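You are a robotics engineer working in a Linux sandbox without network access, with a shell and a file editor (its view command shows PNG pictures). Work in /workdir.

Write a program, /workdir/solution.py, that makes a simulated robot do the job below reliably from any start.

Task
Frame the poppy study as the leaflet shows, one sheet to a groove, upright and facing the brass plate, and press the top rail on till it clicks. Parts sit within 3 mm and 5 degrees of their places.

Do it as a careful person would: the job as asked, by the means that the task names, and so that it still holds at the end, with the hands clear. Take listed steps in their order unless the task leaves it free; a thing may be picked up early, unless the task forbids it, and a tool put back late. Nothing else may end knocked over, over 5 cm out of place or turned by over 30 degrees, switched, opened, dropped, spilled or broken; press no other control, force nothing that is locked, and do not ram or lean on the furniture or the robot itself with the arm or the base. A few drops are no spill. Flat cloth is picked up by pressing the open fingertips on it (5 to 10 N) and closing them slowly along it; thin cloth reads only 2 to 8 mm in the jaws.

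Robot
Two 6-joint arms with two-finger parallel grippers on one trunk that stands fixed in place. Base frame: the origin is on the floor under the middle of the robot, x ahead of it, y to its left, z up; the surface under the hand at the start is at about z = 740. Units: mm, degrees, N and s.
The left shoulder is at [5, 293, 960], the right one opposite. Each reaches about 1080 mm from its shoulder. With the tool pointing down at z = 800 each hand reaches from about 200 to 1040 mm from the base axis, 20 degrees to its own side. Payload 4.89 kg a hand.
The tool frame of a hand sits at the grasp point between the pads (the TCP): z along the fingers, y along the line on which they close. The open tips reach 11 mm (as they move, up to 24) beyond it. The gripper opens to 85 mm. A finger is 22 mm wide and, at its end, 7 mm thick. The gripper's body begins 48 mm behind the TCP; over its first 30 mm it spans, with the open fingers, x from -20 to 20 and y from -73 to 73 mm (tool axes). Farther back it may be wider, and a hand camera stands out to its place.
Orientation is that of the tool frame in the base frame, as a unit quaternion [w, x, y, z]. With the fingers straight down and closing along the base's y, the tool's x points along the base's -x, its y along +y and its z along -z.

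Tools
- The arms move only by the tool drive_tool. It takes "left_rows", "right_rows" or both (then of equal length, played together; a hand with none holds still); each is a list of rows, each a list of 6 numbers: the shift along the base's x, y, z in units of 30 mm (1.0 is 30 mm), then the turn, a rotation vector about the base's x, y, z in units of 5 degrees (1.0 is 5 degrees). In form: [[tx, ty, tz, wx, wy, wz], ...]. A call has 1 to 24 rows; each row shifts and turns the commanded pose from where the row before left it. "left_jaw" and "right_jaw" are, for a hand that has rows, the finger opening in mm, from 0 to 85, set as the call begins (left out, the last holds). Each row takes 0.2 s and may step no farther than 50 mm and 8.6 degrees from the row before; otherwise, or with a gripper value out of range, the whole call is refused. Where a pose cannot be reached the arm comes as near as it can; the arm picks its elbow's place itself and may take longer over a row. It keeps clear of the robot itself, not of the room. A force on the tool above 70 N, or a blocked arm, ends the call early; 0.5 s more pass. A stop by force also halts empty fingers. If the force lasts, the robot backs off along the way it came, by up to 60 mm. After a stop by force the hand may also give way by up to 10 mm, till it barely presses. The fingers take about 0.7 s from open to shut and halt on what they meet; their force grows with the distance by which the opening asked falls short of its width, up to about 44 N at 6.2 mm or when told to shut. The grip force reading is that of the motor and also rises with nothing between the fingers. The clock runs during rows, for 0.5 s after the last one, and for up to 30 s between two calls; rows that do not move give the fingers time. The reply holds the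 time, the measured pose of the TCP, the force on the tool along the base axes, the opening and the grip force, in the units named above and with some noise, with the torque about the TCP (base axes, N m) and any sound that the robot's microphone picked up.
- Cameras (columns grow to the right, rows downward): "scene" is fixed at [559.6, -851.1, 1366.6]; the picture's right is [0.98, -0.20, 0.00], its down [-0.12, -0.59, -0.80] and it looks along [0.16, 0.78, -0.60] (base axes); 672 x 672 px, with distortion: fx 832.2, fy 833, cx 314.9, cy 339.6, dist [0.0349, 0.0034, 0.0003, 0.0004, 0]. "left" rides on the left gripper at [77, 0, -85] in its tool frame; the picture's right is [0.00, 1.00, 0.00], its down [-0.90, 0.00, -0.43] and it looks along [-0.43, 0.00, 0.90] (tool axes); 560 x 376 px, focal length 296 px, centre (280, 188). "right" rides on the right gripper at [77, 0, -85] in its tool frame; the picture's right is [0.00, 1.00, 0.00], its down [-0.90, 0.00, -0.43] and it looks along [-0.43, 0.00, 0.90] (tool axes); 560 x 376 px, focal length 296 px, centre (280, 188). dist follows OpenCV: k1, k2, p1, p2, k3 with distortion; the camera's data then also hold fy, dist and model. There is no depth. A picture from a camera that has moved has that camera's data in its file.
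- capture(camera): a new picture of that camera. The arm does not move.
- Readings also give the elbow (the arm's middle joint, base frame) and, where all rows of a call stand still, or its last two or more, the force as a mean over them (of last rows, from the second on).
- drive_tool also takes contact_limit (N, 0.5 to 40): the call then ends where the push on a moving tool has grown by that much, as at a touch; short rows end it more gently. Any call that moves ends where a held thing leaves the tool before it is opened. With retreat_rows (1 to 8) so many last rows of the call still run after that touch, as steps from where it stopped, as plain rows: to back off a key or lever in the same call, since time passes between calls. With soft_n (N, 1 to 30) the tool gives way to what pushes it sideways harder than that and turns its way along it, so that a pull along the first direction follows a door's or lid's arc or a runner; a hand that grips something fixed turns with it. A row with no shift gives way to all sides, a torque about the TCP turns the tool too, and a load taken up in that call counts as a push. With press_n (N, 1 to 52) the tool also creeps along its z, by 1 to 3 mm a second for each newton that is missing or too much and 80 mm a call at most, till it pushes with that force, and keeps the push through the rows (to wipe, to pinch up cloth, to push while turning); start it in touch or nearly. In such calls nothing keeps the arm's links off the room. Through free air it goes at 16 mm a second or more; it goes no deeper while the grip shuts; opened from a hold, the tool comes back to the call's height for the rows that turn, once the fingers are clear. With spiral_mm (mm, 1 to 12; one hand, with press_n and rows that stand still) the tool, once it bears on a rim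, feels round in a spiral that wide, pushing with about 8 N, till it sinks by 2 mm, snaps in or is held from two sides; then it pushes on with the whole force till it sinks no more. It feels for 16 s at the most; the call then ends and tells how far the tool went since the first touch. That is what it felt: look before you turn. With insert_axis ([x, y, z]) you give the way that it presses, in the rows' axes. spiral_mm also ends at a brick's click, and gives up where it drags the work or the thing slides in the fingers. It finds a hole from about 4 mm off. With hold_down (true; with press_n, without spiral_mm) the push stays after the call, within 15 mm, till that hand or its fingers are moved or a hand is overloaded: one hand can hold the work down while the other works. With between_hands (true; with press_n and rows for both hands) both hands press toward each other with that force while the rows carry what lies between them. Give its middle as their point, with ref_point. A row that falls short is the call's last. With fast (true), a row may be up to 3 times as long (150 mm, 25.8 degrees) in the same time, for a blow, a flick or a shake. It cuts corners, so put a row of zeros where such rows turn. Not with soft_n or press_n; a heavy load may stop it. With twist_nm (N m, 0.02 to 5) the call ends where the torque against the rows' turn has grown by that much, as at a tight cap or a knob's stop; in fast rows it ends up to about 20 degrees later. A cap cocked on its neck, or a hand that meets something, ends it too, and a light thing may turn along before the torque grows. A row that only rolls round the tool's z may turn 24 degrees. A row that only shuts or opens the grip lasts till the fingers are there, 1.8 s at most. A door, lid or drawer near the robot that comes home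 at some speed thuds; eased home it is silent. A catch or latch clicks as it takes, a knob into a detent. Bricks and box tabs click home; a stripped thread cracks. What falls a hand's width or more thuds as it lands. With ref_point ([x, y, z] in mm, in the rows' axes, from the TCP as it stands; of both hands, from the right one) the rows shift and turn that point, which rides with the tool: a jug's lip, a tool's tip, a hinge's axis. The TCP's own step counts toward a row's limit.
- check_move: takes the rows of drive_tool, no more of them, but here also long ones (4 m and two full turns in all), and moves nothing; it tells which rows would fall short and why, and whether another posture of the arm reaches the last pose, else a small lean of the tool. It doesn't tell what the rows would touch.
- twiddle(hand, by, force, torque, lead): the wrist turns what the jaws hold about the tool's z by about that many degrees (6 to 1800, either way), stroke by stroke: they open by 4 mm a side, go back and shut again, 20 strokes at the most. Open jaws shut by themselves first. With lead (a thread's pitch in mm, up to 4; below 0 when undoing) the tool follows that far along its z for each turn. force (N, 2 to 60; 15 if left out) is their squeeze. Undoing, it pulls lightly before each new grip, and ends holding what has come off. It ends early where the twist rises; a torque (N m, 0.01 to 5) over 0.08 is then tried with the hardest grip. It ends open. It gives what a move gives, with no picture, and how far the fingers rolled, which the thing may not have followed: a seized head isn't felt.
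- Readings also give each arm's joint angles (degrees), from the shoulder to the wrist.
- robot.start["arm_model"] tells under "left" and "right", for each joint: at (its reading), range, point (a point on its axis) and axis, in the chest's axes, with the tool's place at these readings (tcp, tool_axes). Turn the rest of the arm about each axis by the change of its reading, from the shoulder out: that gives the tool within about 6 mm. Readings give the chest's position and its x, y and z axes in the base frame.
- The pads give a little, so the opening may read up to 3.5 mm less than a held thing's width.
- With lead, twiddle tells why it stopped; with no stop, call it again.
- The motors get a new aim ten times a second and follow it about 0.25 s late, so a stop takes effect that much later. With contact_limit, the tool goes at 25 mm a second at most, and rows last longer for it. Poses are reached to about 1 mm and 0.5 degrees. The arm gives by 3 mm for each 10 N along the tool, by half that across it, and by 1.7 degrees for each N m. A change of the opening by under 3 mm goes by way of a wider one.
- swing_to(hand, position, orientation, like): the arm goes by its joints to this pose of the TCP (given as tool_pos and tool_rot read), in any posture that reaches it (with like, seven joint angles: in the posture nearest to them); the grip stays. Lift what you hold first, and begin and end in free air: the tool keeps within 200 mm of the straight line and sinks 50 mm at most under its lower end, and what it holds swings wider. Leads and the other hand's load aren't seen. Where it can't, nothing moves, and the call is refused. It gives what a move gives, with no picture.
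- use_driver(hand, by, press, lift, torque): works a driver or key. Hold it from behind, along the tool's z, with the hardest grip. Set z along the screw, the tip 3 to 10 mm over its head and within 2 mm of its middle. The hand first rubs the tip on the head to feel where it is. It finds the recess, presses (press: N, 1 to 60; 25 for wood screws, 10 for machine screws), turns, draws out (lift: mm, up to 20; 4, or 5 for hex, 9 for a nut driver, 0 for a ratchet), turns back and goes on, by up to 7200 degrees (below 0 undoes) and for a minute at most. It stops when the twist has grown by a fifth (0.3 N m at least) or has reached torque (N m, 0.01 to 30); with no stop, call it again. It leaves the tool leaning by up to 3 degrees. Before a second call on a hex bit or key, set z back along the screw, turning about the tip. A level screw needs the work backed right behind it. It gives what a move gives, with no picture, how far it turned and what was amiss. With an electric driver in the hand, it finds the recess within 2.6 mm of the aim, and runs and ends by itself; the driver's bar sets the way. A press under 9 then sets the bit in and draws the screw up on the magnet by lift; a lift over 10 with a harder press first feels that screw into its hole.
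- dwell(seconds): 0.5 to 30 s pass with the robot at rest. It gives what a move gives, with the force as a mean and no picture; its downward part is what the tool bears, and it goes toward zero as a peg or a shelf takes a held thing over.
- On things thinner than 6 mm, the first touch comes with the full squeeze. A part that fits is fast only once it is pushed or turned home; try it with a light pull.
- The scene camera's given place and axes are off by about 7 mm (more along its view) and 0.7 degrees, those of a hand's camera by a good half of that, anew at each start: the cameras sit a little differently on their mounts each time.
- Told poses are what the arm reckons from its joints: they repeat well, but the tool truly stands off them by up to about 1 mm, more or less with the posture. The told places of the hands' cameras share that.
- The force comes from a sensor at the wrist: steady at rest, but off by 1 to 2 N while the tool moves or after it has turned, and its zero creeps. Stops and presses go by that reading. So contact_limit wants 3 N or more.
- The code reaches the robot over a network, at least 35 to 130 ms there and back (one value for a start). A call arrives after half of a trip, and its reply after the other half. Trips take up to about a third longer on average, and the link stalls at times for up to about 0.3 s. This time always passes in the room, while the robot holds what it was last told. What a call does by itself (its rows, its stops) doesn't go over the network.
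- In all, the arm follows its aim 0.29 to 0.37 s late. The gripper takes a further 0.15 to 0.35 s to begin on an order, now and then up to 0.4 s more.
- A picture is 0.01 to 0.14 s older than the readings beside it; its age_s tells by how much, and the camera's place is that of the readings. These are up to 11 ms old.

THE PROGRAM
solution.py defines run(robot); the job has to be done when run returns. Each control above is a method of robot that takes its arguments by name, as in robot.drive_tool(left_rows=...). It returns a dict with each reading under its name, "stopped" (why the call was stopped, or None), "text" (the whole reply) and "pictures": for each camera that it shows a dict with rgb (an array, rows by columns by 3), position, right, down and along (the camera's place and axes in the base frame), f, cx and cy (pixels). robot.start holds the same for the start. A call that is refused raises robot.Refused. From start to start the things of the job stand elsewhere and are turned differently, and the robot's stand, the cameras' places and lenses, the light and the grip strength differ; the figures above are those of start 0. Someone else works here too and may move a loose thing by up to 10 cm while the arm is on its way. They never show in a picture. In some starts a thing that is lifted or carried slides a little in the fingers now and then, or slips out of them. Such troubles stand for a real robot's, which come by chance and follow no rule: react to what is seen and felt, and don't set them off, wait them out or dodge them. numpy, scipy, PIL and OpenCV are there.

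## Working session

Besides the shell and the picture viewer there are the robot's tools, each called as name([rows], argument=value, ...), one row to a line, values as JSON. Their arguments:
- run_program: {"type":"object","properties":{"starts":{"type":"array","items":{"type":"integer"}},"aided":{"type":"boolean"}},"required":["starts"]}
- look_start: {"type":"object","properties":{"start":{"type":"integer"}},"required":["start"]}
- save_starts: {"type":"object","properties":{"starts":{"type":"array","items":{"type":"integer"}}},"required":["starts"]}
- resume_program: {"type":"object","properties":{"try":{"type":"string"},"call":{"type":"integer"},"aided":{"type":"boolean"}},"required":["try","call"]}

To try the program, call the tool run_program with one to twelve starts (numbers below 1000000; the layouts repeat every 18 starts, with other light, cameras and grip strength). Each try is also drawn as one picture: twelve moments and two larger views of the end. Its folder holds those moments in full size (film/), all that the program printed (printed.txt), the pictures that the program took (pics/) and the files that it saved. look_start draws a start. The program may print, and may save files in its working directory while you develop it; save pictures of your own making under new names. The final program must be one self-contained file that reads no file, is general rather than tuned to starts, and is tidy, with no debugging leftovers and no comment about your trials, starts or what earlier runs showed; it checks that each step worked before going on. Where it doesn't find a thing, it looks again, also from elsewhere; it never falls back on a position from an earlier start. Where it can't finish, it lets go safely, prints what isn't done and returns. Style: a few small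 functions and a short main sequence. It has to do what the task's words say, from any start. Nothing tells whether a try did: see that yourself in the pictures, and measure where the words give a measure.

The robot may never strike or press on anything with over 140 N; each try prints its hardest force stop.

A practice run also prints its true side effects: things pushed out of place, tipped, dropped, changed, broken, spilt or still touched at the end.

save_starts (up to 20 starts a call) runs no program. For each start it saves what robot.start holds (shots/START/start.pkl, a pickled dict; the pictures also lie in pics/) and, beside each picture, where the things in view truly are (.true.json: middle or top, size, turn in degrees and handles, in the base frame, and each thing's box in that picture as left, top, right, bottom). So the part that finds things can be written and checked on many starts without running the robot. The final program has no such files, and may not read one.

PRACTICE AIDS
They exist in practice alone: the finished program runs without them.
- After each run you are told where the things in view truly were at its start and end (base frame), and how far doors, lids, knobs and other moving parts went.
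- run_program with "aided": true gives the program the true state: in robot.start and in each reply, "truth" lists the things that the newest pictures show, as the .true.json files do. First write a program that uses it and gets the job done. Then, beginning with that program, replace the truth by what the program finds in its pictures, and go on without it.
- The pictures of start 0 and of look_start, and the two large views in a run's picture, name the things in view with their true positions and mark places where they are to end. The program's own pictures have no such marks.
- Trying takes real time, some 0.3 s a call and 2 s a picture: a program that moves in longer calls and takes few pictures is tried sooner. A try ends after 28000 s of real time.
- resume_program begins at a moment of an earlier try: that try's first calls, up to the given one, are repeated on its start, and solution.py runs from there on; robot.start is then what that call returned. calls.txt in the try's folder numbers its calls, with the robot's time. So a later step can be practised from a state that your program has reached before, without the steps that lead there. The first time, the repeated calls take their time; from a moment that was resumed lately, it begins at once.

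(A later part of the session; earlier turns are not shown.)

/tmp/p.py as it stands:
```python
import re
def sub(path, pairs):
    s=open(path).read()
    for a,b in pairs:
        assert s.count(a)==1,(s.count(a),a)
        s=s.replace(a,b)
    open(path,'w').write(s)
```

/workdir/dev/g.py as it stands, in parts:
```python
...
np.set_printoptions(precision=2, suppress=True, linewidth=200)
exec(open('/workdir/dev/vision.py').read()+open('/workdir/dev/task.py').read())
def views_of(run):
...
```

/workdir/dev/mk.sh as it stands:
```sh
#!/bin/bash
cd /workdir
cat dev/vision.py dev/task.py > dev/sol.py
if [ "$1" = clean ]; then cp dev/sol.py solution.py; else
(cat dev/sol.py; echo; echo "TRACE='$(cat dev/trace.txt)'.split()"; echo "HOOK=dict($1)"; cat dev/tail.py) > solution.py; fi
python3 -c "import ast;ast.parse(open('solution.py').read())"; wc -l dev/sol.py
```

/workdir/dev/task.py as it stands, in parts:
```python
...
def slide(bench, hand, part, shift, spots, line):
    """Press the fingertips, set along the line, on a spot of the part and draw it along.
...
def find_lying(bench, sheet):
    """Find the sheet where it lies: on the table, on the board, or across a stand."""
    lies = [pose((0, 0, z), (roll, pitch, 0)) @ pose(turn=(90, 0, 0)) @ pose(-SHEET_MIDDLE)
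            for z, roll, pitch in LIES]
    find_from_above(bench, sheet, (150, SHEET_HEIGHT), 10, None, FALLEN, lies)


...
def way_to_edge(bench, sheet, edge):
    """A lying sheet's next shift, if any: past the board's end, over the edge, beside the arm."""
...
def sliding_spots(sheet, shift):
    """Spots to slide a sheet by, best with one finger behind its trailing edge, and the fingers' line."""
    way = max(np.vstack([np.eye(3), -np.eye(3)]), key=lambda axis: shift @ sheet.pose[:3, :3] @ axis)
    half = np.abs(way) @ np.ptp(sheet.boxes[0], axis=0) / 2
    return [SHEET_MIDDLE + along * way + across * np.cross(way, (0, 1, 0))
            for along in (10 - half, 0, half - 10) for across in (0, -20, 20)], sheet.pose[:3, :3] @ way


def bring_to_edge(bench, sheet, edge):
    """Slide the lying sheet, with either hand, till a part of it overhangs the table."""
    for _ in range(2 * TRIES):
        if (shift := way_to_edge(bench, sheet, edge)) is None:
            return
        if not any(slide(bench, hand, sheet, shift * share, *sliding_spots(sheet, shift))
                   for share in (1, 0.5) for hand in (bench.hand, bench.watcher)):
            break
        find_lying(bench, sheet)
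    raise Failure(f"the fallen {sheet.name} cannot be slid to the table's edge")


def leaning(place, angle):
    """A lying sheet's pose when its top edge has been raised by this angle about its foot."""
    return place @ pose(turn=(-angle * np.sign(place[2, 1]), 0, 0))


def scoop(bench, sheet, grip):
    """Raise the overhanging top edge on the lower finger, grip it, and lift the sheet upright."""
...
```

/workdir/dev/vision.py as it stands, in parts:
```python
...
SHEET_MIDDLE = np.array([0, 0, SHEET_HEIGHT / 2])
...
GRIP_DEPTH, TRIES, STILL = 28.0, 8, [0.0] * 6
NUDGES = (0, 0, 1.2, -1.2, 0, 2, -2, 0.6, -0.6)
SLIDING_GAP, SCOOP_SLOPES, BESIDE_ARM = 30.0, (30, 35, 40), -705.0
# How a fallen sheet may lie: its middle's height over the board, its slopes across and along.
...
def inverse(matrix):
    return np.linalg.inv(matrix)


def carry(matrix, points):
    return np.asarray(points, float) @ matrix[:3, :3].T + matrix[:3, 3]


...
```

run_program(starts=[64,89,90,91,92,93,94,95,96,97,98,99], aided=true)

```text
start 64: the program ran to its end; ended at 787 s after 323 calls; force stops 0; side effects: none; picture: runs/051_start64/film.png
truly, at the start (base frame, mm): box frame middle [718.0, -330.0, 822.0], turned -87.0 degrees; glass pane middle [624.0, -129.0, 803.0], turned -87.0 degrees; window mount middle [756.0, -533.0, 803.0], turned -87.0 degrees; poppy study middle [643.0, -538.0, 803.0], turned -87.0 degrees; backing board middle [734.0, -124.0, 803.0], turned -87.0 degrees; top rail middle [572.0, -249.0, 757.0], turned -93.0 degrees; framing board middle [678.0, -332.0, 753.0], turned -87.0 degrees
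truly, at the end (base frame, mm): box frame middle [719.0, -331.0, 822.0], turned -87.0 degrees; glass pane middle [624.0, -130.0, 803.0], turned -87.0 degrees; window mount middle [759.0, -534.0, 803.0], turned -87.0 degrees; poppy study middle [644.0, -414.0, 767.0], turned -82.0 degrees; backing board middle [733.0, -330.0, 830.0], turned -87.0 degrees; top rail middle [573.0, -252.0, 757.0], turned -93.0 degrees; orange duster middle [849.0, -889.0, 755.0], its own corners [[868.0, -863.0, 741.0], [879.0, -947.0, 741.0], [809.0, -840.0, 741.0], [793.0, -778.0, 741.0]], 35% lying open; red duster middle [669.0, -1053.0, 754.0], its own corners [[752.0, -992.0, 741.0], [749.0, -1106.0, 741.0], [678.0, -1167.0, 741.0], [548.0, -1023.0, 741.0]], 42% lying open
Stopped: the fallen poppy study cannot be slid to the table's edge. Not fitted: poppy study, window mount, glass pane, top rail.

start 89: the program ran to its end; ended at 318 s after 175 calls; force stops 0; side effects: none; picture: runs/051_start89/film.png
truly, at the start (base frame, mm): box frame middle [706.0, -384.0, 822.0], turned -15.0 degrees; glass pane middle [632.0, -151.0, 803.0], turned -88.0 degrees; window mount middle [758.0, -557.0, 803.0], turned -88.0 degrees; poppy study middle [645.0, -561.0, 803.0], turned -88.0 degrees; backing board middle [742.0, -147.0, 803.0], turned -88.0 degrees; top rail middle [537.0, -436.0, 755.0], turned 84.0 degrees; framing board middle [683.0, -354.0, 753.0], turned -88.0 degrees
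truly, at the end (base frame, mm): box frame middle [707.0, -384.0, 822.0], turned -15.0 degrees; glass pane middle [704.0, -397.0, 830.0], turned -15.0 degrees; window mount middle [706.0, -389.0, 830.0], turned -15.0 degrees; poppy study middle [707.0, -380.0, 830.0], turned -15.0 degrees; backing board middle [710.0, -371.0, 830.0], turned -15.0 degrees; top rail middle [707.0, -384.0, 896.0], turned 166.0 degrees; framing board middle [683.0, -354.0, 753.0], turned -88.0 degrees; frame leaflet middle [953.0, -470.0, 873.0], turned -92.0 degrees
The study is framed and the top rail has clicked on.

start 90: the program ran to its end; ended at 311 s after 183 calls; force stops 0; side effects: none; picture: runs/051_start90/film.png
truly, at the start (base frame, mm): box frame middle [722.0, -228.0, 822.0], turned -89.0 degrees; glass pane middle [634.0, -24.0, 803.0], turned -89.0 degrees; window mount middle [753.0, -433.0, 803.0], turned -89.0 degrees; poppy study middle [640.0, -434.0, 803.0], turned -89.0 degrees; backing board middle [744.0, -23.0, 803.0], turned -89.0 degrees; top rail middle [602.0, -230.0, 757.0], turned -89.0 degrees; framing board middle [682.0, -229.0, 753.0], turned -89.0 degrees
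truly, at the end (base frame, mm): box frame middle [722.0, -228.0, 822.0], turned -89.0 degrees; glass pane middle [708.0, -229.0, 830.0], turned -89.0 degrees; window mount middle [717.0, -229.0, 830.0], turned -89.0 degrees; poppy study middle [726.0, -229.0, 830.0], turned -89.0 degrees; top rail middle [722.0, -228.0, 896.0], turned -89.0 degrees; framing board middle [682.0, -229.0, 753.0], turned -89.0 degrees; frame leaflet middle [987.0, -190.0, 873.0], turned -85.0 degrees
The study is framed and the top rail has clicked on.

start 91: the program ran to its end; ended at 345 s after 193 calls; force stops 0; side effects: none; picture: runs/051_start91/film.png
truly, at the start (base frame, mm): box frame middle [724.0, -196.0, 822.0], turned -85.0 degrees; glass pane middle [620.0, 0.0, 803.0], turned -85.0 degrees; window mount middle [772.0, -398.0, 803.0], turned -85.0 degrees; poppy study middle [659.0, -408.0, 803.0], turned -85.0 degrees; backing board middle [730.0, 10.0, 803.0], turned -85.0 degrees; top rail middle [541.0, -205.0, 755.0], turned 92.0 degrees
truly, at the end (base frame, mm): box frame middle [724.0, -196.0, 822.0], turned -85.0 degrees; glass pane middle [710.0, -198.0, 830.0], turned -85.0 degrees; window mount middle [720.0, -196.0, 830.0], turned -85.0 degrees; poppy study middle [729.0, -196.0, 830.0], turned -85.0 degrees; top rail middle [724.0, -196.0, 896.0], turned 96.0 degrees; framing board middle [684.0, -200.0, 753.0], turned -85.0 degrees; frame leaflet middle [997.0, -252.0, 873.0], turned -89.0 degrees
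The study is framed and the top rail has clicked on.

start 92: the program ran to its end; ended at 315 s after 167 calls; force stops 0; side effects: none; picture: runs/051_start92/film.png
truly, at the start (base frame, mm): box frame middle [767.0, -309.0, 822.0], turned -91.0 degrees; glass pane middle [686.0, -103.0, 803.0], turned -91.0 degrees; window mount middle [793.0, -514.0, 803.0], turned -91.0 degrees; poppy study middle [679.0, -513.0, 803.0], turned -91.0 degrees; backing board middle [796.0, -104.0, 803.0], turned -91.0 degrees; top rail middle [624.0, -83.0, 757.0], turned 79.0 degrees
truly, at the end (base frame, mm): box frame middle [767.0, -309.0, 822.0], turned -91.0 degrees; glass pane middle [754.0, -308.0, 830.0], turned -91.0 degrees; window mount middle [763.0, -309.0, 830.0], turned -91.0 degrees; poppy study middle [772.0, -309.0, 830.0], turned -91.0 degrees; top rail middle [767.0, -309.0, 896.0], turned -91.0 degrees; framing board middle [727.0, -308.0, 753.0], turned -91.0 degrees; frame leaflet middle [1036.0, -385.0, 873.0], turned -85.0 degrees
The study is framed and the top rail has clicked on.

start 93: the program ran to its end; ended at 332 s after 182 calls; force stops 0; side effects: none; picture: runs/051_start93/film.png
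truly, at the start (base frame, mm): box frame middle [722.0, -250.0, 822.0], turned -90.0 degrees; glass pane middle [637.0, -45.0, 803.0], turned -90.0 degrees; window mount middle [751.0, -455.0, 803.0], turned -90.0 degrees; poppy study middle [637.0, -455.0, 803.0], turned -90.0 degrees; backing board middle [747.0, -45.0, 803.0], turned -90.0 degrees; top rail middle [585.0, -265.0, 757.0], turned -61.0 degrees; framing board middle [682.0, -250.0, 753.0], turned -90.0 degrees; yellow painting shirt middle [671.0, 385.0, 764.0], its own corners (two of the hem, then the upper outer ends) [[647.0, 412.0, 741.0], [634.0, 364.0, 742.0], [696.0, 294.0, 741.0], [576.0, 463.0, 743.0]], the middle of its top edge [674.0, 426.0, 741.0], 25% lying open
truly, at the end (base frame, mm): box frame middle [722.0, -250.0, 822.0], turned -90.0 degrees; glass pane middle [708.0, -250.0, 830.0], turned -90.0 degrees; window mount middle [718.0, -250.0, 830.0], turned -90.0 degrees; poppy study middle [726.0, -250.0, 830.0], turned -90.0 degrees; top rail middle [722.0, -250.0, 896.0], turned -90.0 degrees; framing board middle [682.0, -250.0, 753.0], turned -90.0 degrees; frame leaflet middle [972.0, -361.0, 873.0], turned -91.0 degrees
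The study is framed and the top rail has clicked on.

start 94: the program ran to its end; ended at 285 s after 162 calls; force stops 0; side effects: none; picture: runs/051_start94/film.png
truly, at the start (base frame, mm): box frame middle [727.0, -276.0, 822.0], turned -88.0 degrees; glass pane middle [635.0, -74.0, 803.0], turned -88.0 degrees; window mount middle [762.0, -480.0, 803.0], turned -88.0 degrees; poppy study middle [649.0, -484.0, 803.0], turned -88.0 degrees; backing board middle [745.0, -70.0, 803.0], turned -88.0 degrees; top rail middle [607.0, -280.0, 757.0], turned -88.0 degrees; yellow painting shirt middle [671.0, 335.0, 764.0], its own corners (two of the hem, then the upper outer ends) [[647.0, 362.0, 741.0], [634.0, 314.0, 742.0], [696.0, 244.0, 741.0], [576.0, 413.0, 743.0]], the middle of its top edge [674.0, 376.0, 741.0], 25% lying open
truly, at the end (base frame, mm): box frame middle [727.0, -276.0, 822.0], turned -88.0 degrees; glass pane middle [713.0, -276.0, 830.0], turned -88.0 degrees; window mount middle [722.0, -277.0, 830.0], turned -88.0 degrees; poppy study middle [731.0, -276.0, 830.0], turned -88.0 degrees; top rail middle [727.0, -276.0, 896.0], turned -88.0 degrees; framing board middle [687.0, -277.0, 753.0], turned -88.0 degrees; frame leaflet middle [974.0, -304.0, 873.0], turned -93.0 degrees
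The study is framed and the top rail has clicked on.

start 95: the program ran to its end; ended at 349 s after 203 calls; force stops 0; side effects: none; picture: runs/051_start95/film.png
truly, at the start (base frame, mm): box frame middle [704.0, -254.0, 822.0], turned 165.0 degrees; glass pane middle [647.0, -3.0, 803.0], turned -91.0 degrees; window mount middle [750.0, -416.0, 803.0], turned -91.0 degrees; poppy study middle [637.0, -413.0, 803.0], turned -91.0 degrees; backing board middle [757.0, -6.0, 803.0], turned -91.0 degrees; top rail middle [607.0, -45.0, 757.0], turned 88.0 degrees; framing board middle [687.0, -209.0, 753.0], turned -91.0 degrees
truly, at the end (base frame, mm): box frame middle [704.0, -255.0, 822.0], turned 166.0 degrees; glass pane middle [709.0, -242.0, 830.0], turned 166.0 degrees; window mount middle [706.0, -251.0, 830.0], turned 166.0 degrees; poppy study middle [704.0, -259.0, 830.0], turned 166.0 degrees; backing board middle [702.0, -268.0, 830.0], turned 166.0 degrees; top rail middle [704.0, -255.0, 896.0], turned 166.0 degrees; framing board middle [687.0, -209.0, 753.0], turned -91.0 degrees; frame leaflet middle [983.0, -293.0, 873.0], turned -87.0 degrees
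The study is framed and the top rail has clicked on.

start 96: the program ran to its end; ended at 346 s after 200 calls; force stops 0; side effects: none; picture: runs/051_start96/film.png
truly, at the start (base frame, mm): box frame middle [721.0, -234.0, 822.0], turned -88.0 degrees; glass pane middle [629.0, -32.0, 803.0], turned -88.0 degrees; window mount middle [756.0, -438.0, 803.0], turned -88.0 degrees; poppy study middle [642.0, -442.0, 803.0], turned -88.0 degrees; backing board middle [739.0, -29.0, 803.0], turned -88.0 degrees; top rail middle [552.0, -164.0, 757.0], turned -102.0 degrees; framing board middle [681.0, -236.0, 753.0], turned -88.0 degrees
truly, at the end (base frame, mm): box frame middle [721.0, -234.0, 822.0], turned -88.0 degrees; glass pane middle [707.0, -235.0, 830.0], turned -88.0 degrees; window mount middle [717.0, -235.0, 830.0], turned -88.0 degrees; poppy study middle [725.0, -235.0, 830.0], turned -88.0 degrees; top rail middle [721.0, -234.0, 896.0], turned -88.0 degrees; framing board middle [681.0, -236.0, 753.0], turned -88.0 degrees; frame leaflet middle [961.0, -299.0, 873.0], turned -86.0 degrees
The study is framed and the top rail has clicked on.

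start 97: the program ran to its end; ended at 304 s after 165 calls; force stops 0; side effects: none; picture: runs/051_start97/film.png
truly, at the start (base frame, mm): box frame middle [772.0, -250.0, 822.0], turned -90.0 degrees; glass pane middle [687.0, -45.0, 803.0], turned -90.0 degrees; window mount middle [801.0, -455.0, 803.0], turned -90.0 degrees; poppy study middle [687.0, -455.0, 803.0], turned -90.0 degrees; backing board middle [797.0, -45.0, 803.0], turned -90.0 degrees; top rail middle [612.0, -182.0, 757.0], turned -70.0 degrees; framing board middle [732.0, -250.0, 753.0], turned -90.0 degrees
truly, at the end (base frame, mm): box frame middle [772.0, -250.0, 822.0], turned -90.0 degrees; glass pane middle [759.0, -250.0, 830.0], turned -90.0 degrees; window mount middle [768.0, -250.0, 830.0], turned -90.0 degrees; poppy study middle [777.0, -250.0, 830.0], turned -90.0 degrees; top rail middle [772.0, -250.0, 896.0], turned 90.0 degrees; framing board middle [732.0, -250.0, 753.0], turned -90.0 degrees; frame leaflet middle [1017.0, -295.0, 873.0], turned -99.0 degrees
The study is framed and the top rail has clicked on.

start 98: the program ran to its end; ended at 306 s after 172 calls; force stops 0; side effects: none; picture: runs/051_start98/film.png
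truly, at the start (base frame, mm): box frame middle [724.0, -307.0, 822.0], turned -90.0 degrees; glass pane middle [638.0, -103.0, 803.0], turned -90.0 degrees; window mount middle [755.0, -512.0, 803.0], turned -90.0 degrees; poppy study middle [641.0, -513.0, 803.0], turned -90.0 degrees; backing board middle [748.0, -102.0, 803.0], turned -90.0 degrees; top rail middle [563.0, -326.0, 757.0], turned -78.0 degrees; framing board middle [684.0, -308.0, 753.0], turned -90.0 degrees; yellow painting shirt middle [671.0, 335.0, 764.0], its own corners (two of the hem, then the upper outer ends) [[647.0, 362.0, 741.0], [634.0, 314.0, 742.0], [696.0, 244.0, 741.0], [576.0, 413.0, 743.0]], the middle of its top edge [674.0, 376.0, 741.0], 25% lying open
truly, at the end (base frame, mm): box frame middle [724.0, -307.0, 822.0], turned -90.0 degrees; glass pane middle [710.0, -307.0, 830.0], turned -90.0 degrees; window mount middle [719.0, -307.0, 830.0], turned -90.0 degrees; poppy study middle [729.0, -307.0, 830.0], turned -90.0 degrees; top rail middle [724.0, -307.0, 896.0], turned -89.0 degrees; framing board middle [684.0, -308.0, 753.0], turned -90.0 degrees; frame leaflet middle [1004.0, -244.0, 873.0], turned -108.0 degrees
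The study is framed and the top rail has clicked on.

start 99: the program ran to its end; ended at 315 s after 169 calls; force stops 0; side effects: none; picture: runs/051_start99/film.png
truly, at the start (base frame, mm): box frame middle [797.0, -268.0, 822.0], turned 90.0 degrees; glass pane middle [648.0, -51.0, 803.0], turned -90.0 degrees; window mount middle [763.0, -461.0, 803.0], turned -90.0 degrees; poppy study middle [649.0, -461.0, 803.0], turned -90.0 degrees; backing board middle [758.0, -51.0, 803.0], turned -90.0 degrees; top rail middle [579.0, -196.0, 757.0], turned 100.0 degrees; framing board middle [693.0, -256.0, 753.0], turned -90.0 degrees
truly, at the end (base frame, mm): box frame middle [797.0, -268.0, 822.0], turned 90.0 degrees; backing board middle [784.0, -268.0, 830.0], turned 90.0 degrees; top rail middle [797.0, -268.0, 896.0], turned -90.0 degrees; frame leaflet middle [989.0, -252.0, 873.0], turned -89.0 degrees; framing board middle [693.0, -256.0, 753.0], turned -90.0 degrees
The study is framed and the top rail has clicked on.
```

```bash
cd /workdir; python3 dev/fin.py 051 | cut -c1-12,125-; awk '/== frame_sheet poppy/,0' runs/051_start64/log.txt | grep -v 'view \|fit \[.*cam\|check' | cut -c1-170 | head -110
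```

```text
051_start64 to -86.5 -141.7 z757 y-6 t0 missed2 fallen1 reboard2
051_start89 0.0   0.0 z896 y181 t0 spiral1
051_start90 0.0   0.0 z896 y0 t0
051_start91 0.0   0.0 z896 y181 t0
051_start92 0.0   0.0 z896 y0 t0
051_start93 0.0   0.0 z896 y0 t0
051_start94 0.0   0.0 z896 y0 t0
051_start95 0.0  -0.0 z896 y0 t0 bump1 spiral1
051_start96 0.0   0.0 z896 y0 t0
051_start97 0.0   0.0 z896 y180 t0
051_start98 0.0   0.0 z896 y1 t0
051_start99 0.0   0.0 z896 y180 t0
== frame_sheet poppy study
 == pick_from_stand poppy study
  #44 82.7 l [399.2, 560.5, 1100.6] -0.0 F [-0.2, -1.0, 0.5] gap 85.2 0.0   
  #45 84.3 r [731.8, -327.9, 989.8] -87.6 F [0.5, -0.3, 0.0] gap 0.0 30.4   
  #46 87.6 r [578.4, -541.1, 987.3] 2.6 F [-0.4, 2.6, -0.5] gap 38.0 0.1 {'right_jaw': 38}  
  #48 91.1 r [642.9, -539.1, 989.5] -87.1 F [0.3, 0.3, 0.4] gap 38.0 0.0   
  #49 92.4 r [642.7, -538.0, 939.6] -87.1 F [0.4, 0.1, 0.4] gap 38.0 0.0   
  fit [15, 16] framing board mid[ 678.47 -330.95  757.2 ] yaw -87.36 tilt[0. 0.] [0.72 0.74]
  best_fit [15, 16] 15 0.99 poppy study mid[ 642.78 -537.59  804.14] yaw -87.28 tilt[0.22 0.09]
  #51 94.4 r [642.8, -538.0, 890.1] -87.6 F [0.4, -0.3, 0.6] gap 38.0 0.0   
  #52 96.9 r [642.4, -536.6, 854.1] -87.6 F [-0.4, 0.0, 0.0] gap 38.0 0.0 {'contact_limit': 5.0}  
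  #53 99.3 r [642.5, -536.7, 853.9] -87.6 F [-0.3, 0.4, -0.5] gap 4.0 34.1 {'right_jaw': 0}  
        * poppy study ([643.0, -538.0, 803.0], -88.0, 0, [748.0, 858.0])
 -> pick_from_stand True
 #54 102.3 r [642.5, -536.8, 1035.0] -87.6 F [-0.1, 0.2, -1.0] gap 4.0 33.9   
       * poppy study ([643.0, -538.0, 984.0], -88.0, 0, [929.0, 1039.0])
 == lower_sheet poppy study
  == line_up poppy study
   #55 104.8 r [723.5, -328.4, 1032.2] -87.1 F [-0.5, -0.1, -0.3] gap 0.0 31.0  STOP  the held thing left the tool; the commanded  ['heard: thud']
         * poppy study ([626.0, -392.0, 767.0], -90.0, 92, [756.0, 778.0])
   !! line_up Missed()
  !! lower_sheet Missed()
 #56 107.0 r [723.5, -328.4, 1032.2] -87.1 F [-0.2, -0.2, -0.2] gap 18.0 0.1 {'right_jaw': 18.0}  
       * poppy study ([626.0, -392.0, 767.0], -90.0, 90, [761.0, 773.0])
 == pick_from_stand poppy study
  #57 110.4 r [578.3, -540.5, 988.4] 2.3 F [-1.5, 3.1, -1.2] gap 38.0 0.1 {'right_jaw': 38}  
  #59 113.8 r [642.7, -538.5, 989.2] -87.0 F [-0.3, 0.3, -0.6] gap 38.0 0.0   
  #60 115.2 r [643.2, -537.6, 939.2] -87.4 F [-0.4, 0.3, -0.2] gap 38.0 0.0   
  fit [17, 18] framing board mid[ 678.34 -330.89  757.21] yaw -87.35 tilt[ 0. -0.] [0.78 0.8 ]
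  best_fit [17, 18] 15 0.45 poppy study mid[ 647.65 -540.5   803.42] yaw -87.10 tilt[-6.06 -0.3 ]
  == find_board
   #62 117.0 r [643.0, -537.7, 990.1] -87.4 F [-0.2, 0.2, -0.7] gap 38.0 0.1   
   #63 120.2 r [614.7, -331.4, 1119.9] -0.1 F [-0.9, 2.1, -1.6] gap 38.0 0.0   
   #65 122.2 r [743.9, -330.2, 1119.3] 0.2 F [-1.2, 2.1, -1.7] gap 38.0 0.2   
   best_fit [19, 20] 26 0.89 framing board mid[ 678.47 -330.96  757.35] yaw -87.36 tilt[-0. -0.]
  misfit 0.19 [ 0.06  0.08  0.14 -0.   -0.   -0.01]
 -> pick_from_stand False
 == pick_fallen poppy study
  == find_propped poppy study
   #67 126.3 r [600.0, -259.7, 1119.8] 0.0 F [-0.2, 2.6, -1.5] gap 85.2 0.0 {'right_jaw': 85}  
   #69 128.1 r [730.8, -260.3, 1119.0] -0.5 F [-1.2, 2.1, -1.5] gap 85.2 0.1 {'right_jaw': 85}  
   #71 130.2 r [587.2, -180.1, 1027.9] 2.6 F [-1.3, 2.7, -1.2] gap 85.2 0.1 {'right_jaw': 85}  
   #73 132.8 r [600.7, -480.4, 1027.2] 2.8 F [-1.6, 3.3, -1.0] gap 85.2 0.0 {'right_jaw': 85}  
   best_fit [21, 22, 23, 24] 30 0.96 poppy study mid[ 626.84 -391.06  767.72] x[-0.   -1.   -0.05] top[-1.  0. -0.]
  -> find_propped False
  == find_lying poppy study
   #75 138.9 r [561.8, -390.7, 1119.4] -0.3 F [-1.3, 2.6, -1.5] gap 85.2 0.1   
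   #77 140.8 r [692.9, -390.7, 1119.1] 0.1 F [-1.0, 2.5, -1.1] gap 85.2 0.0   
   best_fit [25, 26] 104 0.98 poppy study mid[ 627.03 -390.89  766.84] x[-0.   -1.   -0.04] top[-1.    0.    0.01]
  == find_table_edge
   #79 145.6 r [558.9, -391.6, 1043.1] -0.0 F [-0.7, 2.5, -1.1] gap 85.2 0.0   
   #81 146.8 r [578.8, -391.2, 1042.0] 0.1 F [-1.1, 2.5, -0.9] gap 85.2 0.0   
   #83 148.1 r [614.1, -390.7, 1042.3] 0.0 F [-1.5, 2.6, -1.1] gap 85.2 0.1   
   best_fit [27, 28, 29] 30 1.00 table's edge mid[ 497.64 -391.14  740.  ] yaw -90.02 tilt[-0.  0.]
  == slide poppy study
   #86 151.1 r [627.4, -324.8, 990.4] -0.2 F [-1.3, 2.5, -1.0] gap 30.0 0.1 {'right_jaw': 30.0}  
   #87 153.0 r [627.7, -324.6, 817.7] -0.4 F [-1.1, 2.4, -1.0] gap 30.0 0.1 {'right_jaw': 30.0}  
   #88 155.2 r [627.6, -324.3, 792.1] -0.4 F [0.2, 0.4, 0.6] gap 30.5 0.0 {'contact_limit': 3} STOP  the force on the tool changed by as much as  
         * poppy study ([627.0, -392.0, 767.0], -90.0, 88, [763.0, 772.0])
   #89 157.4 r [628.0, -324.0, 794.0] -0.4 F [0.0, 0.0, 4.9] gap 18.0 0.1 {'press_n': 4, 'right_jaw': 18}  
         * poppy study ([627.0, -390.0, 767.0], -90.0, 88, [763.0, 772.0])
   #90 162.9 r [632.1, -420.1, 794.9] -0.3 F [-1.0, 2.1, 3.6] gap 18.5 1.0 {'press_n': 6}  
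         * poppy study ([637.0, -414.0, 767.0], -83.0, 88, [763.0, 772.0])
   #91 168.5 r [637.1, -516.9, 792.1] -0.2 F [-0.1, 0.6, -0.1] gap 18.5 0.0 {'press_n': 6}  
         * top rail ([572.0, -250.0, 757.0], -93.0, 0, [748.0, 767.0])
   #92 174.1 r [642.1, -612.6, 789.3] -0.2 F [-0.1, -0.1, -0.3] gap 18.5 0.1 {'press_n': 6}  
         * window mount ([757.0, -533.0, 803.0], -87.0, 5, [748.0, 858.0])
   #93 177.4 r [644.4, -665.9, 767.1] -0.2 F [0.0, 0.4, -0.2] gap 18.5 0.0 {'press_n': 6}  
   #94 179.2 r [644.4, -665.9, 766.8] -0.2 F [-0.1, 0.0, -0.1] gap 24.5 0.1 {'right_jaw': 24}  
  -> slide True
  == find_lying poppy study
   #95 181.4 r [644.5, -666.1, 989.8] -0.2 F [0.1, -0.1, -0.7] gap 24.5 0.0   
   #96 183.2 r [578.3, -720.2, 1119.8] 0.0 F [0.5, 0.6, -0.5] gap 24.5 0.1   
   #98 185.0 r [707.9, -719.8, 1119.8] 0.1 F [0.0, 0.0, -0.2] gap 24.5 0.0   
   best_fit [30, 31] 104 0.95 poppy study mid[ 638.01 -413.16  768.42] x[ 0.12 -0.99 -0.  ] top[-0.99 -0.12  0.04]
  == slide poppy study
   #101 191.7 r [630.0, -347.0, 990.2] 6.8 F [0.2, -0.6, -0.3] gap 30.5 0.0 {'right_jaw': 30.0}  
   #102 193.6 r [629.7, -346.8, 816.3] 7.4 F [0.1, 0.1, -0.1] gap 30.0 0.0 {'right_jaw': 30.0}  
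   #103 195.7 r [629.8, -346.7, 791.8] 7.4 F [0.7, 0.8, 1.1] gap 30.5 0.0 {'contact_limit': 3} STOP  the force on the tool changed by as much as  
   #104 197.8 r [630.1, -346.9, 793.8] 7.4 F [-0.9, -0.2, 4.4] gap 18.5 0.0 {'press_n': 4, 'right_jaw': 18}  
         * poppy study ([637.0, -413.0, 767.0], -83.0, 88, [763.0, 772.0])
   #105 203.4 r [635.0, -441.3, 795.2] 7.4 F [-0.3, 4.2, 5.5] gap 18.8 1.8 {'press_n': 6}  
         * poppy study ([638.0, -414.0, 767.0], -83.0, 88, [763.0, 772.0])
   #106 209.0 r [639.1, -538.0, 791.2] 7.6 F [-2.4, 4.8, 5.7] gap 18.8 2.2 {'press_n': 6}  
   #107 214.6 r [644.1, -635.6, 777.4] 7.4 F [0.2, 0.8, -0.2] gap 18.5 0.1 {'press_n': 6}  
   #108 216.9 r [645.9, -668.3, 765.3] 7.4 F [0.3, 0.1, -0.1] gap 18.5 0.0 {'press_n': 6}  
         * window mount ([757.0, -533.0, 803.0], -87.0, 6, [748.0, 858.0])
   #109 218.5 r [646.4, -668.7, 765.4] 7.4 F [0.0, 0.0, -0.3] gap 24.5 0.1 {'right_jaw': 24}  
  -> slide True
  == find_lying poppy study
   #110 220.7 r [646.0, -668.3, 990.4] 7.4 F [0.4, 0.2, -0.5] gap 24.5 0.0   
   #111 222.4 r [588.5, -720.8, 1119.2] -0.2 F [0.2, 0.2, -0.3] gap 24.5 0.1   
   #113 225.2 r [717.7, -720.0, 1119.6] -0.2 F [0.2, 0.2, -0.2] gap 24.5 0.0   
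   best_fit [32, 33] 104 0.92 poppy study mid[ 638.29 -412.63  767.48] x[ 0.12 -0.99 -0.  ] top[-0.99 -0.12  0.04]
  == slide poppy study
   #116 232.1 r [631.0, -346.3, 990.1] 7.0 F [0.1, -0.1, -0.2] gap 30.5 0.0 {'right_jaw': 30.0}  
   #117 234.0 r [630.2, -346.2, 815.3] 7.0 F [0.0, 0.1, 0.1] gap 30.5 0.1 {'right_jaw': 30.0}  
   #118 236.0 r [630.5, -346.4, 791.8] 7.0 F [0.4, 0.0, 1.1] gap 30.5 0.0 {'contact_limit': 3} STOP  the force on the tool changed by as much as  
   #119 238.0 r [630.8, -346.5, 792.9] 7.0 F [-1.1, 0.1, 4.9] gap 18.5 0.1 {'press_n': 4, 'right_jaw': 18}  
         * poppy study ([638.0, -413.0, 767.0], -83.0, 88, [763.0, 772.0])
   #120 243.6 r [634.9, -441.3, 795.2] 7.0 F [-0.1, 2.5, 3.4] gap 18.5 1.3 {'press_n': 6}  
         * window mount ([758.0, -533.0, 803.0], -87.0, 6, [748.0, 858.0])
         * poppy study ([638.0, -414.0, 767.0], -83.0, 88, [763.0, 772.0])
         * top rail ([573.0, -250.0, 757.0], -93.0, 0, [748.0, 767.0])
   #121 249.2 r [639.7, -537.2, 790.9] 7.2 F [-1.4, 5.1, 5.5] gap 18.8 2.7 {'press_n': 6}  
         * window mount ([758.0, -533.0, 803.0], -87.0, 6, [748.0, 857.0])
   #122 254.7 r [644.7, -634.9, 776.9] 7.0 F [-0.3, 0.2, -0.2] gap 18.5 0.0 {'press_n': 6}  
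         * window mount ([758.0, -533.0, 803.0], -87.0, 6, [748.0, 858.0])
   #123 257.1 r [646.5, -667.7, 765.5] 7.0 F [-0.1, 0.4, 0.2] gap 18.5 0.0 {'press_n': 6}  
         * window mount ([758.0, -533.0, 803.0], -87.0, 7, [748.0, 858.0])
```

View /workdir/runs/051_start64/film.png

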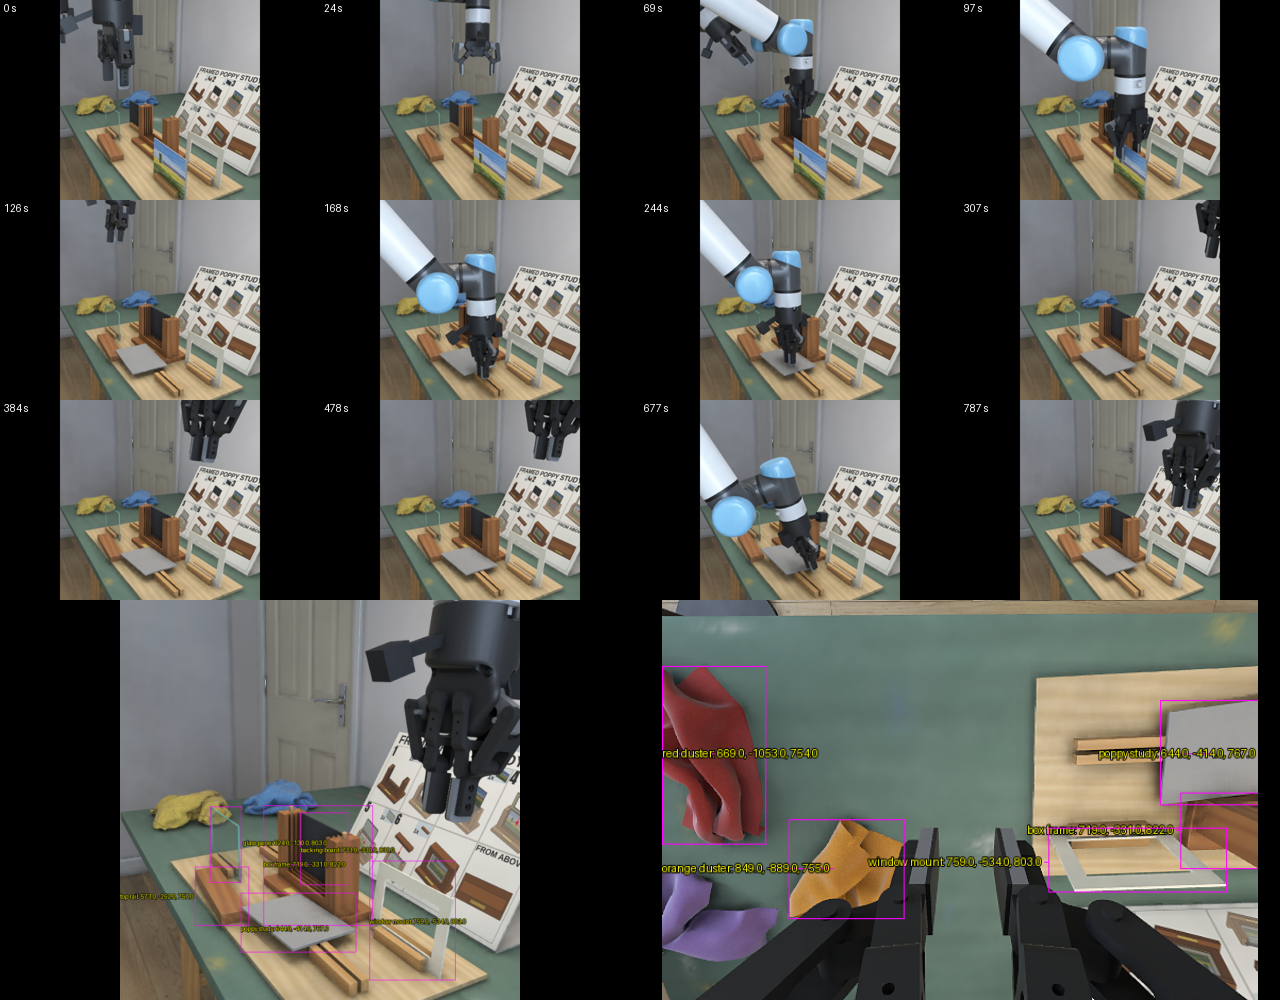

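```bash
cd /workdir; cat > /tmp/e1.py <<'E'
import sys; sys.path.insert(0,'/tmp')
from p import sub
sub('/workdir/dev/task.py',[('''    """Slide the lying sheet, with either hand, till a part of it overhangs the table."""
    for _ in range(2 * TRIES):
        if (shift := way_to_edge(bench, sheet, edge)) is None:
            return
        if not any(slide(bench, hand, sheet, shift * share, *sliding_spots(sheet, shift))
                   for share in (1, 0.5) for hand in (bench.hand, bench.watcher)):
            break
        find_lying(bench, sheet)
''','''    """Slide the lying sheet, with either hand, till a part of it overhangs the table.

    Where it makes no headway, it is drawn forward, to pass in front of what stops it.
    """
    stuck = False
    for _ in range(2 * TRIES):
        if (shift := way_to_edge(bench, sheet, edge)) is None:
            return
        before = carry(sheet.pose, SHEET_MIDDLE)
        back = carry(inverse(edge), before)[1]
        shifts = [shift, shift / 2] + [edge[:3, 1] * max(40 - back, -DETOUR)] * (back > 55)
        if not any(slide(bench, hand, sheet, shift, *sliding_spots(sheet, shift))
                   for shift in (shifts[::-1] if stuck else shifts) for hand in (bench.hand, bench.watcher)):
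            break
        find_lying(bench, sheet)
        stuck = not stuck and np.linalg.norm(carry(sheet.pose, SHEET_MIDDLE) - before) < 12
''')])
sub('/workdir/dev/vision.py',[('''SLIDING_GAP, SCOOP_SLOPES, BESIDE_ARM = 30.0, (30, 35, 40), -705.0''','''SLIDING_GAP, DETOUR, SCOOP_SLOPES, BESIDE_ARM = 30.0, 90.0, (30, 35, 40), -705.0''')])
E
python3 /tmp/e1.py; sed -i 's/\* (back > 55)/* bool(back > 55)/' dev/task.py; dev/mk.sh
```

```text
1243 dev/sol.py
```

run_program(starts=[64], aided=true)

```text
start 64: the program ran to its end; ended at 311 s after 168 calls; force stops 0; side effects: none; picture: runs/052_start64/film.png
truly, at the start (base frame, mm): box frame middle [718.0, -330.0, 822.0], turned -87.0 degrees; glass pane middle [624.0, -129.0, 803.0], turned -87.0 degrees; window mount middle [756.0, -533.0, 803.0], turned -87.0 degrees; poppy study middle [643.0, -538.0, 803.0], turned -87.0 degrees; backing board middle [734.0, -124.0, 803.0], turned -87.0 degrees; top rail middle [572.0, -249.0, 757.0], turned -93.0 degrees; framing board middle [678.0, -332.0, 753.0], turned -87.0 degrees
truly, at the end (base frame, mm): box frame middle [718.0, -330.0, 822.0], turned -87.0 degrees; glass pane middle [704.0, -331.0, 830.0], turned -87.0 degrees; window mount middle [713.0, -330.0, 830.0], turned -87.0 degrees; poppy study middle [722.0, -329.0, 830.0], turned -87.0 degrees; top rail middle [718.0, -330.0, 896.0], turned -87.0 degrees; framing board middle [678.0, -332.0, 753.0], turned -87.0 degrees; frame leaflet middle [965.0, -373.0, 873.0], turned -88.0 degrees
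The study is framed and the top rail has clicked on.
```

```bash
cd /workdir; dev/mk.sh "drop=2,short=1,lo=0.3,which=(0,1,2)"
```

```text
1243 dev/sol.py
```

run_program(starts=[0,2,4,6,8,10,12,14,16,11], aided=true)

```text
start 0: the program ran to its end; ended at 157 s after 86 calls; force stops 0; side effects: none; picture: runs/053_start0/film.png
truly, at the start (base frame, mm): box frame middle [722.0, -228.0, 822.0], turned -89.0 degrees; glass pane middle [634.0, -24.0, 803.0], turned -89.0 degrees; window mount middle [753.0, -433.0, 803.0], turned -89.0 degrees; poppy study middle [640.0, -434.0, 803.0], turned -89.0 degrees; backing board middle [744.0, -23.0, 803.0], turned -89.0 degrees; top rail middle [602.0, -230.0, 757.0], turned -89.0 degrees; framing board middle [682.0, -229.0, 753.0], turned -89.0 degrees; yellow painting shirt middle [671.0, 385.0, 764.0], its own corners (two of the hem, then the upper outer ends) [[647.0, 412.0, 741.0], [634.0, 364.0, 742.0], [696.0, 294.0, 741.0], [576.0, 463.0, 743.0]], the middle of its top edge [674.0, 426.0, 741.0], 25% lying open
truly, at the end (base frame, mm): box frame middle [722.0, -228.0, 822.0], turned -89.0 degrees; glass pane middle [634.0, -24.0, 803.0], turned -89.0 degrees; window mount middle [753.0, -433.0, 803.0], turned -89.0 degrees; poppy study middle [714.0, -235.0, 907.0], turned -98.0 degrees; backing board middle [736.0, -229.0, 830.0], turned -89.0 degrees; top rail middle [602.0, -230.0, 757.0], turned -89.0 degrees; framing board middle [682.0, -229.0, 753.0], turned -89.0 degrees
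Stopped: the fallen poppy study cannot be slid to the table's edge. Not fitted: poppy study, window mount, glass pane, top rail.

start 2: the program ran to its end; ended at 369 s after 195 calls; force stops 0; side effects: none; picture: runs/053_start2/film.png
truly, at the start (base frame, mm): box frame middle [767.0, -309.0, 822.0], turned -91.0 degrees; glass pane middle [686.0, -103.0, 803.0], turned -91.0 degrees; window mount middle [793.0, -514.0, 803.0], turned -91.0 degrees; poppy study middle [679.0, -513.0, 803.0], turned -91.0 degrees; backing board middle [796.0, -104.0, 803.0], turned -91.0 degrees; top rail middle [624.0, -83.0, 757.0], turned 79.0 degrees; framing board middle [727.0, -308.0, 753.0], turned -91.0 degrees
truly, at the end (base frame, mm): box frame middle [767.0, -309.0, 822.0], turned -91.0 degrees; glass pane middle [686.0, -103.0, 803.0], turned -91.0 degrees; window mount middle [763.0, -308.0, 830.0], turned 89.0 degrees; poppy study middle [772.0, -309.0, 830.0], turned -91.0 degrees; backing board middle [781.0, -309.0, 830.0], turned -91.0 degrees; top rail middle [624.0, -83.0, 757.0], turned 79.0 degrees; framing board middle [727.0, -308.0, 753.0], turned -91.0 degrees; frame leaflet middle [1036.0, -385.0, 873.0], turned -85.0 degrees
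Stopped: RECOVERED. Not fitted: window mount, glass pane, top rail.

start 4: the program ran to its end; ended at 205 s after 110 calls; force stops 0; side effects: none; picture: runs/053_start4/film.png
truly, at the start (base frame, mm): box frame middle [727.0, -276.0, 822.0], turned -88.0 degrees; glass pane middle [635.0, -74.0, 803.0], turned -88.0 degrees; window mount middle [762.0, -480.0, 803.0], turned -88.0 degrees; poppy study middle [649.0, -484.0, 803.0], turned -88.0 degrees; backing board middle [745.0, -70.0, 803.0], turned -88.0 degrees; top rail middle [607.0, -280.0, 757.0], turned -88.0 degrees; framing board middle [687.0, -277.0, 753.0], turned -88.0 degrees
truly, at the end (base frame, mm): box frame middle [727.0, -276.0, 822.0], turned -88.0 degrees; glass pane middle [635.0, -74.0, 803.0], turned -88.0 degrees; window mount middle [866.0, -325.0, 775.0], turned -91.0 degrees; poppy study middle [731.0, -276.0, 830.0], turned -88.0 degrees; backing board middle [740.0, -276.0, 830.0], turned -88.0 degrees; top rail middle [607.0, -280.0, 757.0], turned -88.0 degrees; framing board middle [687.0, -277.0, 753.0], turned -88.0 degrees; frame leaflet middle [974.0, -304.0, 873.0], turned -93.0 degrees
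Stopped: there is no room to grip the fallen window mount. Not fitted: window mount, glass pane, top rail.

start 6: the program ran to its end; ended at 215 s after 118 calls; force stops 0; side effects: none; picture: runs/053_start6/film.png
truly, at the start (base frame, mm): box frame middle [721.0, -234.0, 822.0], turned -88.0 degrees; glass pane middle [629.0, -32.0, 803.0], turned -88.0 degrees; window mount middle [756.0, -438.0, 803.0], turned -88.0 degrees; poppy study middle [642.0, -442.0, 803.0], turned -88.0 degrees; backing board middle [739.0, -29.0, 803.0], turned -88.0 degrees; top rail middle [552.0, -164.0, 757.0], turned -102.0 degrees; framing board middle [681.0, -236.0, 753.0], turned -88.0 degrees
truly, at the end (base frame, mm): box frame middle [721.0, -234.0, 822.0], turned -88.0 degrees; window mount middle [716.0, -234.0, 830.0], turned -88.0 degrees; poppy study middle [725.0, -235.0, 830.0], turned -88.0 degrees; backing board middle [735.0, -234.0, 830.0], turned -88.0 degrees; top rail middle [552.0, -164.0, 757.0], turned -102.0 degrees; framing board middle [681.0, -236.0, 753.0], turned -88.0 degrees
Stopped: the fallen window mount cannot be slid to the table's edge. Not fitted: window mount, glass pane, top rail.

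start 8: the program ran to its end; ended at 307 s after 155 calls; force stops 1, the hardest at 70 N; side effects: bf rail on the floor; duster orange was pushed out of place; picture: runs/053_start8/film.png
truly, at the start (base frame, mm): box frame middle [724.0, -307.0, 822.0], turned -90.0 degrees; glass pane middle [638.0, -103.0, 803.0], turned -90.0 degrees; window mount middle [755.0, -512.0, 803.0], turned -90.0 degrees; poppy study middle [641.0, -513.0, 803.0], turned -90.0 degrees; backing board middle [748.0, -102.0, 803.0], turned -90.0 degrees; top rail middle [563.0, -326.0, 757.0], turned -78.0 degrees
truly, at the end (base frame, mm): box frame middle [722.0, -616.0, 822.0], turned -86.0 degrees; glass pane middle [627.0, -416.0, 803.0], turned -87.0 degrees; window mount middle [649.0, -700.0, 759.0], turned -86.0 degrees; poppy study middle [726.0, -615.0, 830.0], turned -86.0 degrees; backing board middle [735.0, -615.0, 830.0], turned -86.0 degrees; top rail middle [543.0, -412.0, 9.0], turned -125.0 degrees; framing board middle [684.0, -618.0, 753.0], turned -87.0 degrees; orange duster middle [856.0, -900.0, 758.0], its own corners [[853.0, -851.0, 741.0], [898.0, -907.0, 740.0], [812.0, -904.0, 758.0], [803.0, -916.0, 743.0]], 26% lying open; red duster middle [669.0, -1003.0, 754.0], its own corners [[753.0, -943.0, 741.0], [749.0, -1056.0, 741.0], [678.0, -1117.0, 741.0], [548.0, -973.0, 741.0]], 42% lying open
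Stopped: the right hand cannot get to [ 697. -698.  812.]. Not fitted: window mount, glass pane, top rail.

start 10: the program ran to its end; ended at 444 s after 228 calls; force stops 0; side effects: none; picture: runs/053_start10/film.png
truly, at the start (base frame, mm): box frame middle [718.0, -330.0, 822.0], turned -87.0 degrees; glass pane middle [624.0, -129.0, 803.0], turned -87.0 degrees; window mount middle [756.0, -533.0, 803.0], turned -87.0 degrees; poppy study middle [643.0, -538.0, 803.0], turned -87.0 degrees; backing board middle [734.0, -124.0, 803.0], turned -87.0 degrees; top rail middle [572.0, -249.0, 757.0], turned -93.0 degrees; framing board middle [678.0, -332.0, 753.0], turned -87.0 degrees
truly, at the end (base frame, mm): box frame middle [718.0, -330.0, 822.0], turned -87.0 degrees; glass pane middle [624.0, -129.0, 803.0], turned -87.0 degrees; window mount middle [758.0, -533.0, 803.0], turned -87.0 degrees; poppy study middle [723.0, -330.0, 830.0], turned -87.0 degrees; backing board middle [732.0, -329.0, 830.0], turned -87.0 degrees; top rail middle [574.0, -263.0, 757.0], turned -93.0 degrees; framing board middle [678.0, -332.0, 753.0], turned -87.0 degrees; frame leaflet middle [965.0, -373.0, 873.0], turned -88.0 degrees
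Stopped: RECOVERED. Not fitted: poppy study, window mount, glass pane, top rail.

start 12: the program ran to its end; ended at 141 s after 74 calls; force stops 0; side effects: none; picture: runs/053_start12/film.png
truly, at the start (base frame, mm): box frame middle [774.0, -234.0, 822.0], turned -88.0 degrees; glass pane middle [682.0, -32.0, 803.0], turned -88.0 degrees; window mount middle [810.0, -438.0, 803.0], turned -88.0 degrees; poppy study middle [697.0, -442.0, 803.0], turned -88.0 degrees; backing board middle [792.0, -28.0, 803.0], turned -88.0 degrees; top rail middle [599.0, -250.0, 757.0], turned -74.0 degrees; framing board middle [734.0, -235.0, 753.0], turned -88.0 degrees
truly, at the end (base frame, mm): box frame middle [774.0, -234.0, 822.0], turned -88.0 degrees; glass pane middle [682.0, -32.0, 803.0], turned -88.0 degrees; window mount middle [810.0, -438.0, 803.0], turned -88.0 degrees; poppy study middle [744.0, -173.0, 838.0], turned 14.0 degrees; backing board middle [788.0, -233.0, 830.0], turned -88.0 degrees; top rail middle [599.0, -250.0, 757.0], turned -74.0 degrees; framing board middle [734.0, -235.0, 753.0], turned -88.0 degrees
Stopped: there is no room to grip the fallen poppy study. Not fitted: poppy study, window mount, glass pane, top rail.

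start 14: the program ran to its end; ended at 140 s after 72 calls; force stops 0; side effects: none; picture: runs/053_start14/film.png
truly, at the start (base frame, mm): box frame middle [722.0, -200.0, 822.0], turned -90.0 degrees; glass pane middle [637.0, 5.0, 803.0], turned -90.0 degrees; window mount middle [751.0, -405.0, 803.0], turned -90.0 degrees; poppy study middle [637.0, -405.0, 803.0], turned -90.0 degrees; backing board middle [747.0, 5.0, 803.0], turned -90.0 degrees; top rail middle [574.0, -221.0, 757.0], turned 57.0 degrees; framing board middle [682.0, -200.0, 753.0], turned -90.0 degrees
truly, at the end (base frame, mm): box frame middle [723.0, -200.0, 822.0], turned -90.0 degrees; glass pane middle [637.0, 5.0, 803.0], turned -90.0 degrees; window mount middle [751.0, -405.0, 803.0], turned -90.0 degrees; poppy study middle [637.0, -405.0, 803.0], turned -90.0 degrees; backing board middle [736.0, -201.0, 830.0], turned 90.0 degrees; top rail middle [574.0, -221.0, 757.0], turned 57.0 degrees; framing board middle [682.0, -200.0, 753.0], turned -90.0 degrees; frame leaflet middle [990.0, -302.0, 873.0], turned -96.0 degrees
Stopped: RECOVERED. Not fitted: backing board, poppy study, window mount, glass pane, top rail.

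start 16: the program ran to its end; ended at 216 s after 132 calls; force stops 0; side effects: none; picture: runs/053_start16/film.png
truly, at the start (base frame, mm): box frame middle [725.0, -235.0, 822.0], turned -88.0 degrees; glass pane middle [634.0, -32.0, 803.0], turned -88.0 degrees; window mount middle [759.0, -439.0, 803.0], turned -88.0 degrees; poppy study middle [645.0, -442.0, 803.0], turned -88.0 degrees; backing board middle [744.0, -29.0, 803.0], turned -88.0 degrees; top rail middle [605.0, -238.0, 757.0], turned -88.0 degrees; framing board middle [685.0, -236.0, 753.0], turned -88.0 degrees
truly, at the end (base frame, mm): box frame middle [725.0, -235.0, 822.0], turned -88.0 degrees; glass pane middle [634.0, -32.0, 803.0], turned -88.0 degrees; window mount middle [759.0, -439.0, 803.0], turned -88.0 degrees; poppy study middle [645.0, -442.0, 803.0], turned -88.0 degrees; backing board middle [514.0, 156.0, 742.0], turned 20.0 degrees; top rail middle [605.0, -238.0, 757.0], turned -88.0 degrees; framing board middle [685.0, -236.0, 753.0], turned -88.0 degrees; frame leaflet middle [976.0, -179.0, 873.0], turned -79.0 degrees
Stopped: the fallen backing board lies crosswise. Not fitted: backing board, poppy study, window mount, glass pane, top rail.

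start 11: the program ran to its end; ended at 105 s after 63 calls; force stops 0; side effects: none; picture: runs/053_start11/film.png
truly, at the start (base frame, mm): box frame middle [703.0, -281.0, 822.0], turned -173.0 degrees; glass pane middle [645.0, -69.0, 803.0], turned -89.0 degrees; window mount middle [765.0, -477.0, 803.0], turned -89.0 degrees; poppy study middle [651.0, -479.0, 803.0], turned -89.0 degrees; backing board middle [755.0, -67.0, 803.0], turned -89.0 degrees; top rail middle [553.0, -111.0, 756.0], turned 93.0 degrees; yellow painting shirt middle [671.0, 335.0, 764.0], its own corners (two of the hem, then the upper outer ends) [[647.0, 362.0, 741.0], [634.0, 314.0, 742.0], [696.0, 244.0, 741.0], [576.0, 413.0, 743.0]], the middle of its top edge [674.0, 376.0, 741.0], 25% lying open
truly, at the end (base frame, mm): box frame middle [703.0, -281.0, 822.0], turned -173.0 degrees; glass pane middle [645.0, -69.0, 803.0], turned -89.0 degrees; window mount middle [765.0, -477.0, 803.0], turned -89.0 degrees; poppy study middle [651.0, -479.0, 803.0], turned -89.0 degrees; backing board middle [723.0, -219.0, 773.0], turned -139.0 degrees; top rail middle [553.0, -111.0, 756.0], turned 93.0 degrees; framing board middle [693.0, -273.0, 753.0], turned -89.0 degrees
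Stopped: the fallen backing board cannot be slid to the table's edge. Not fitted: backing board, poppy study, window mount, glass pane, top rail.
```

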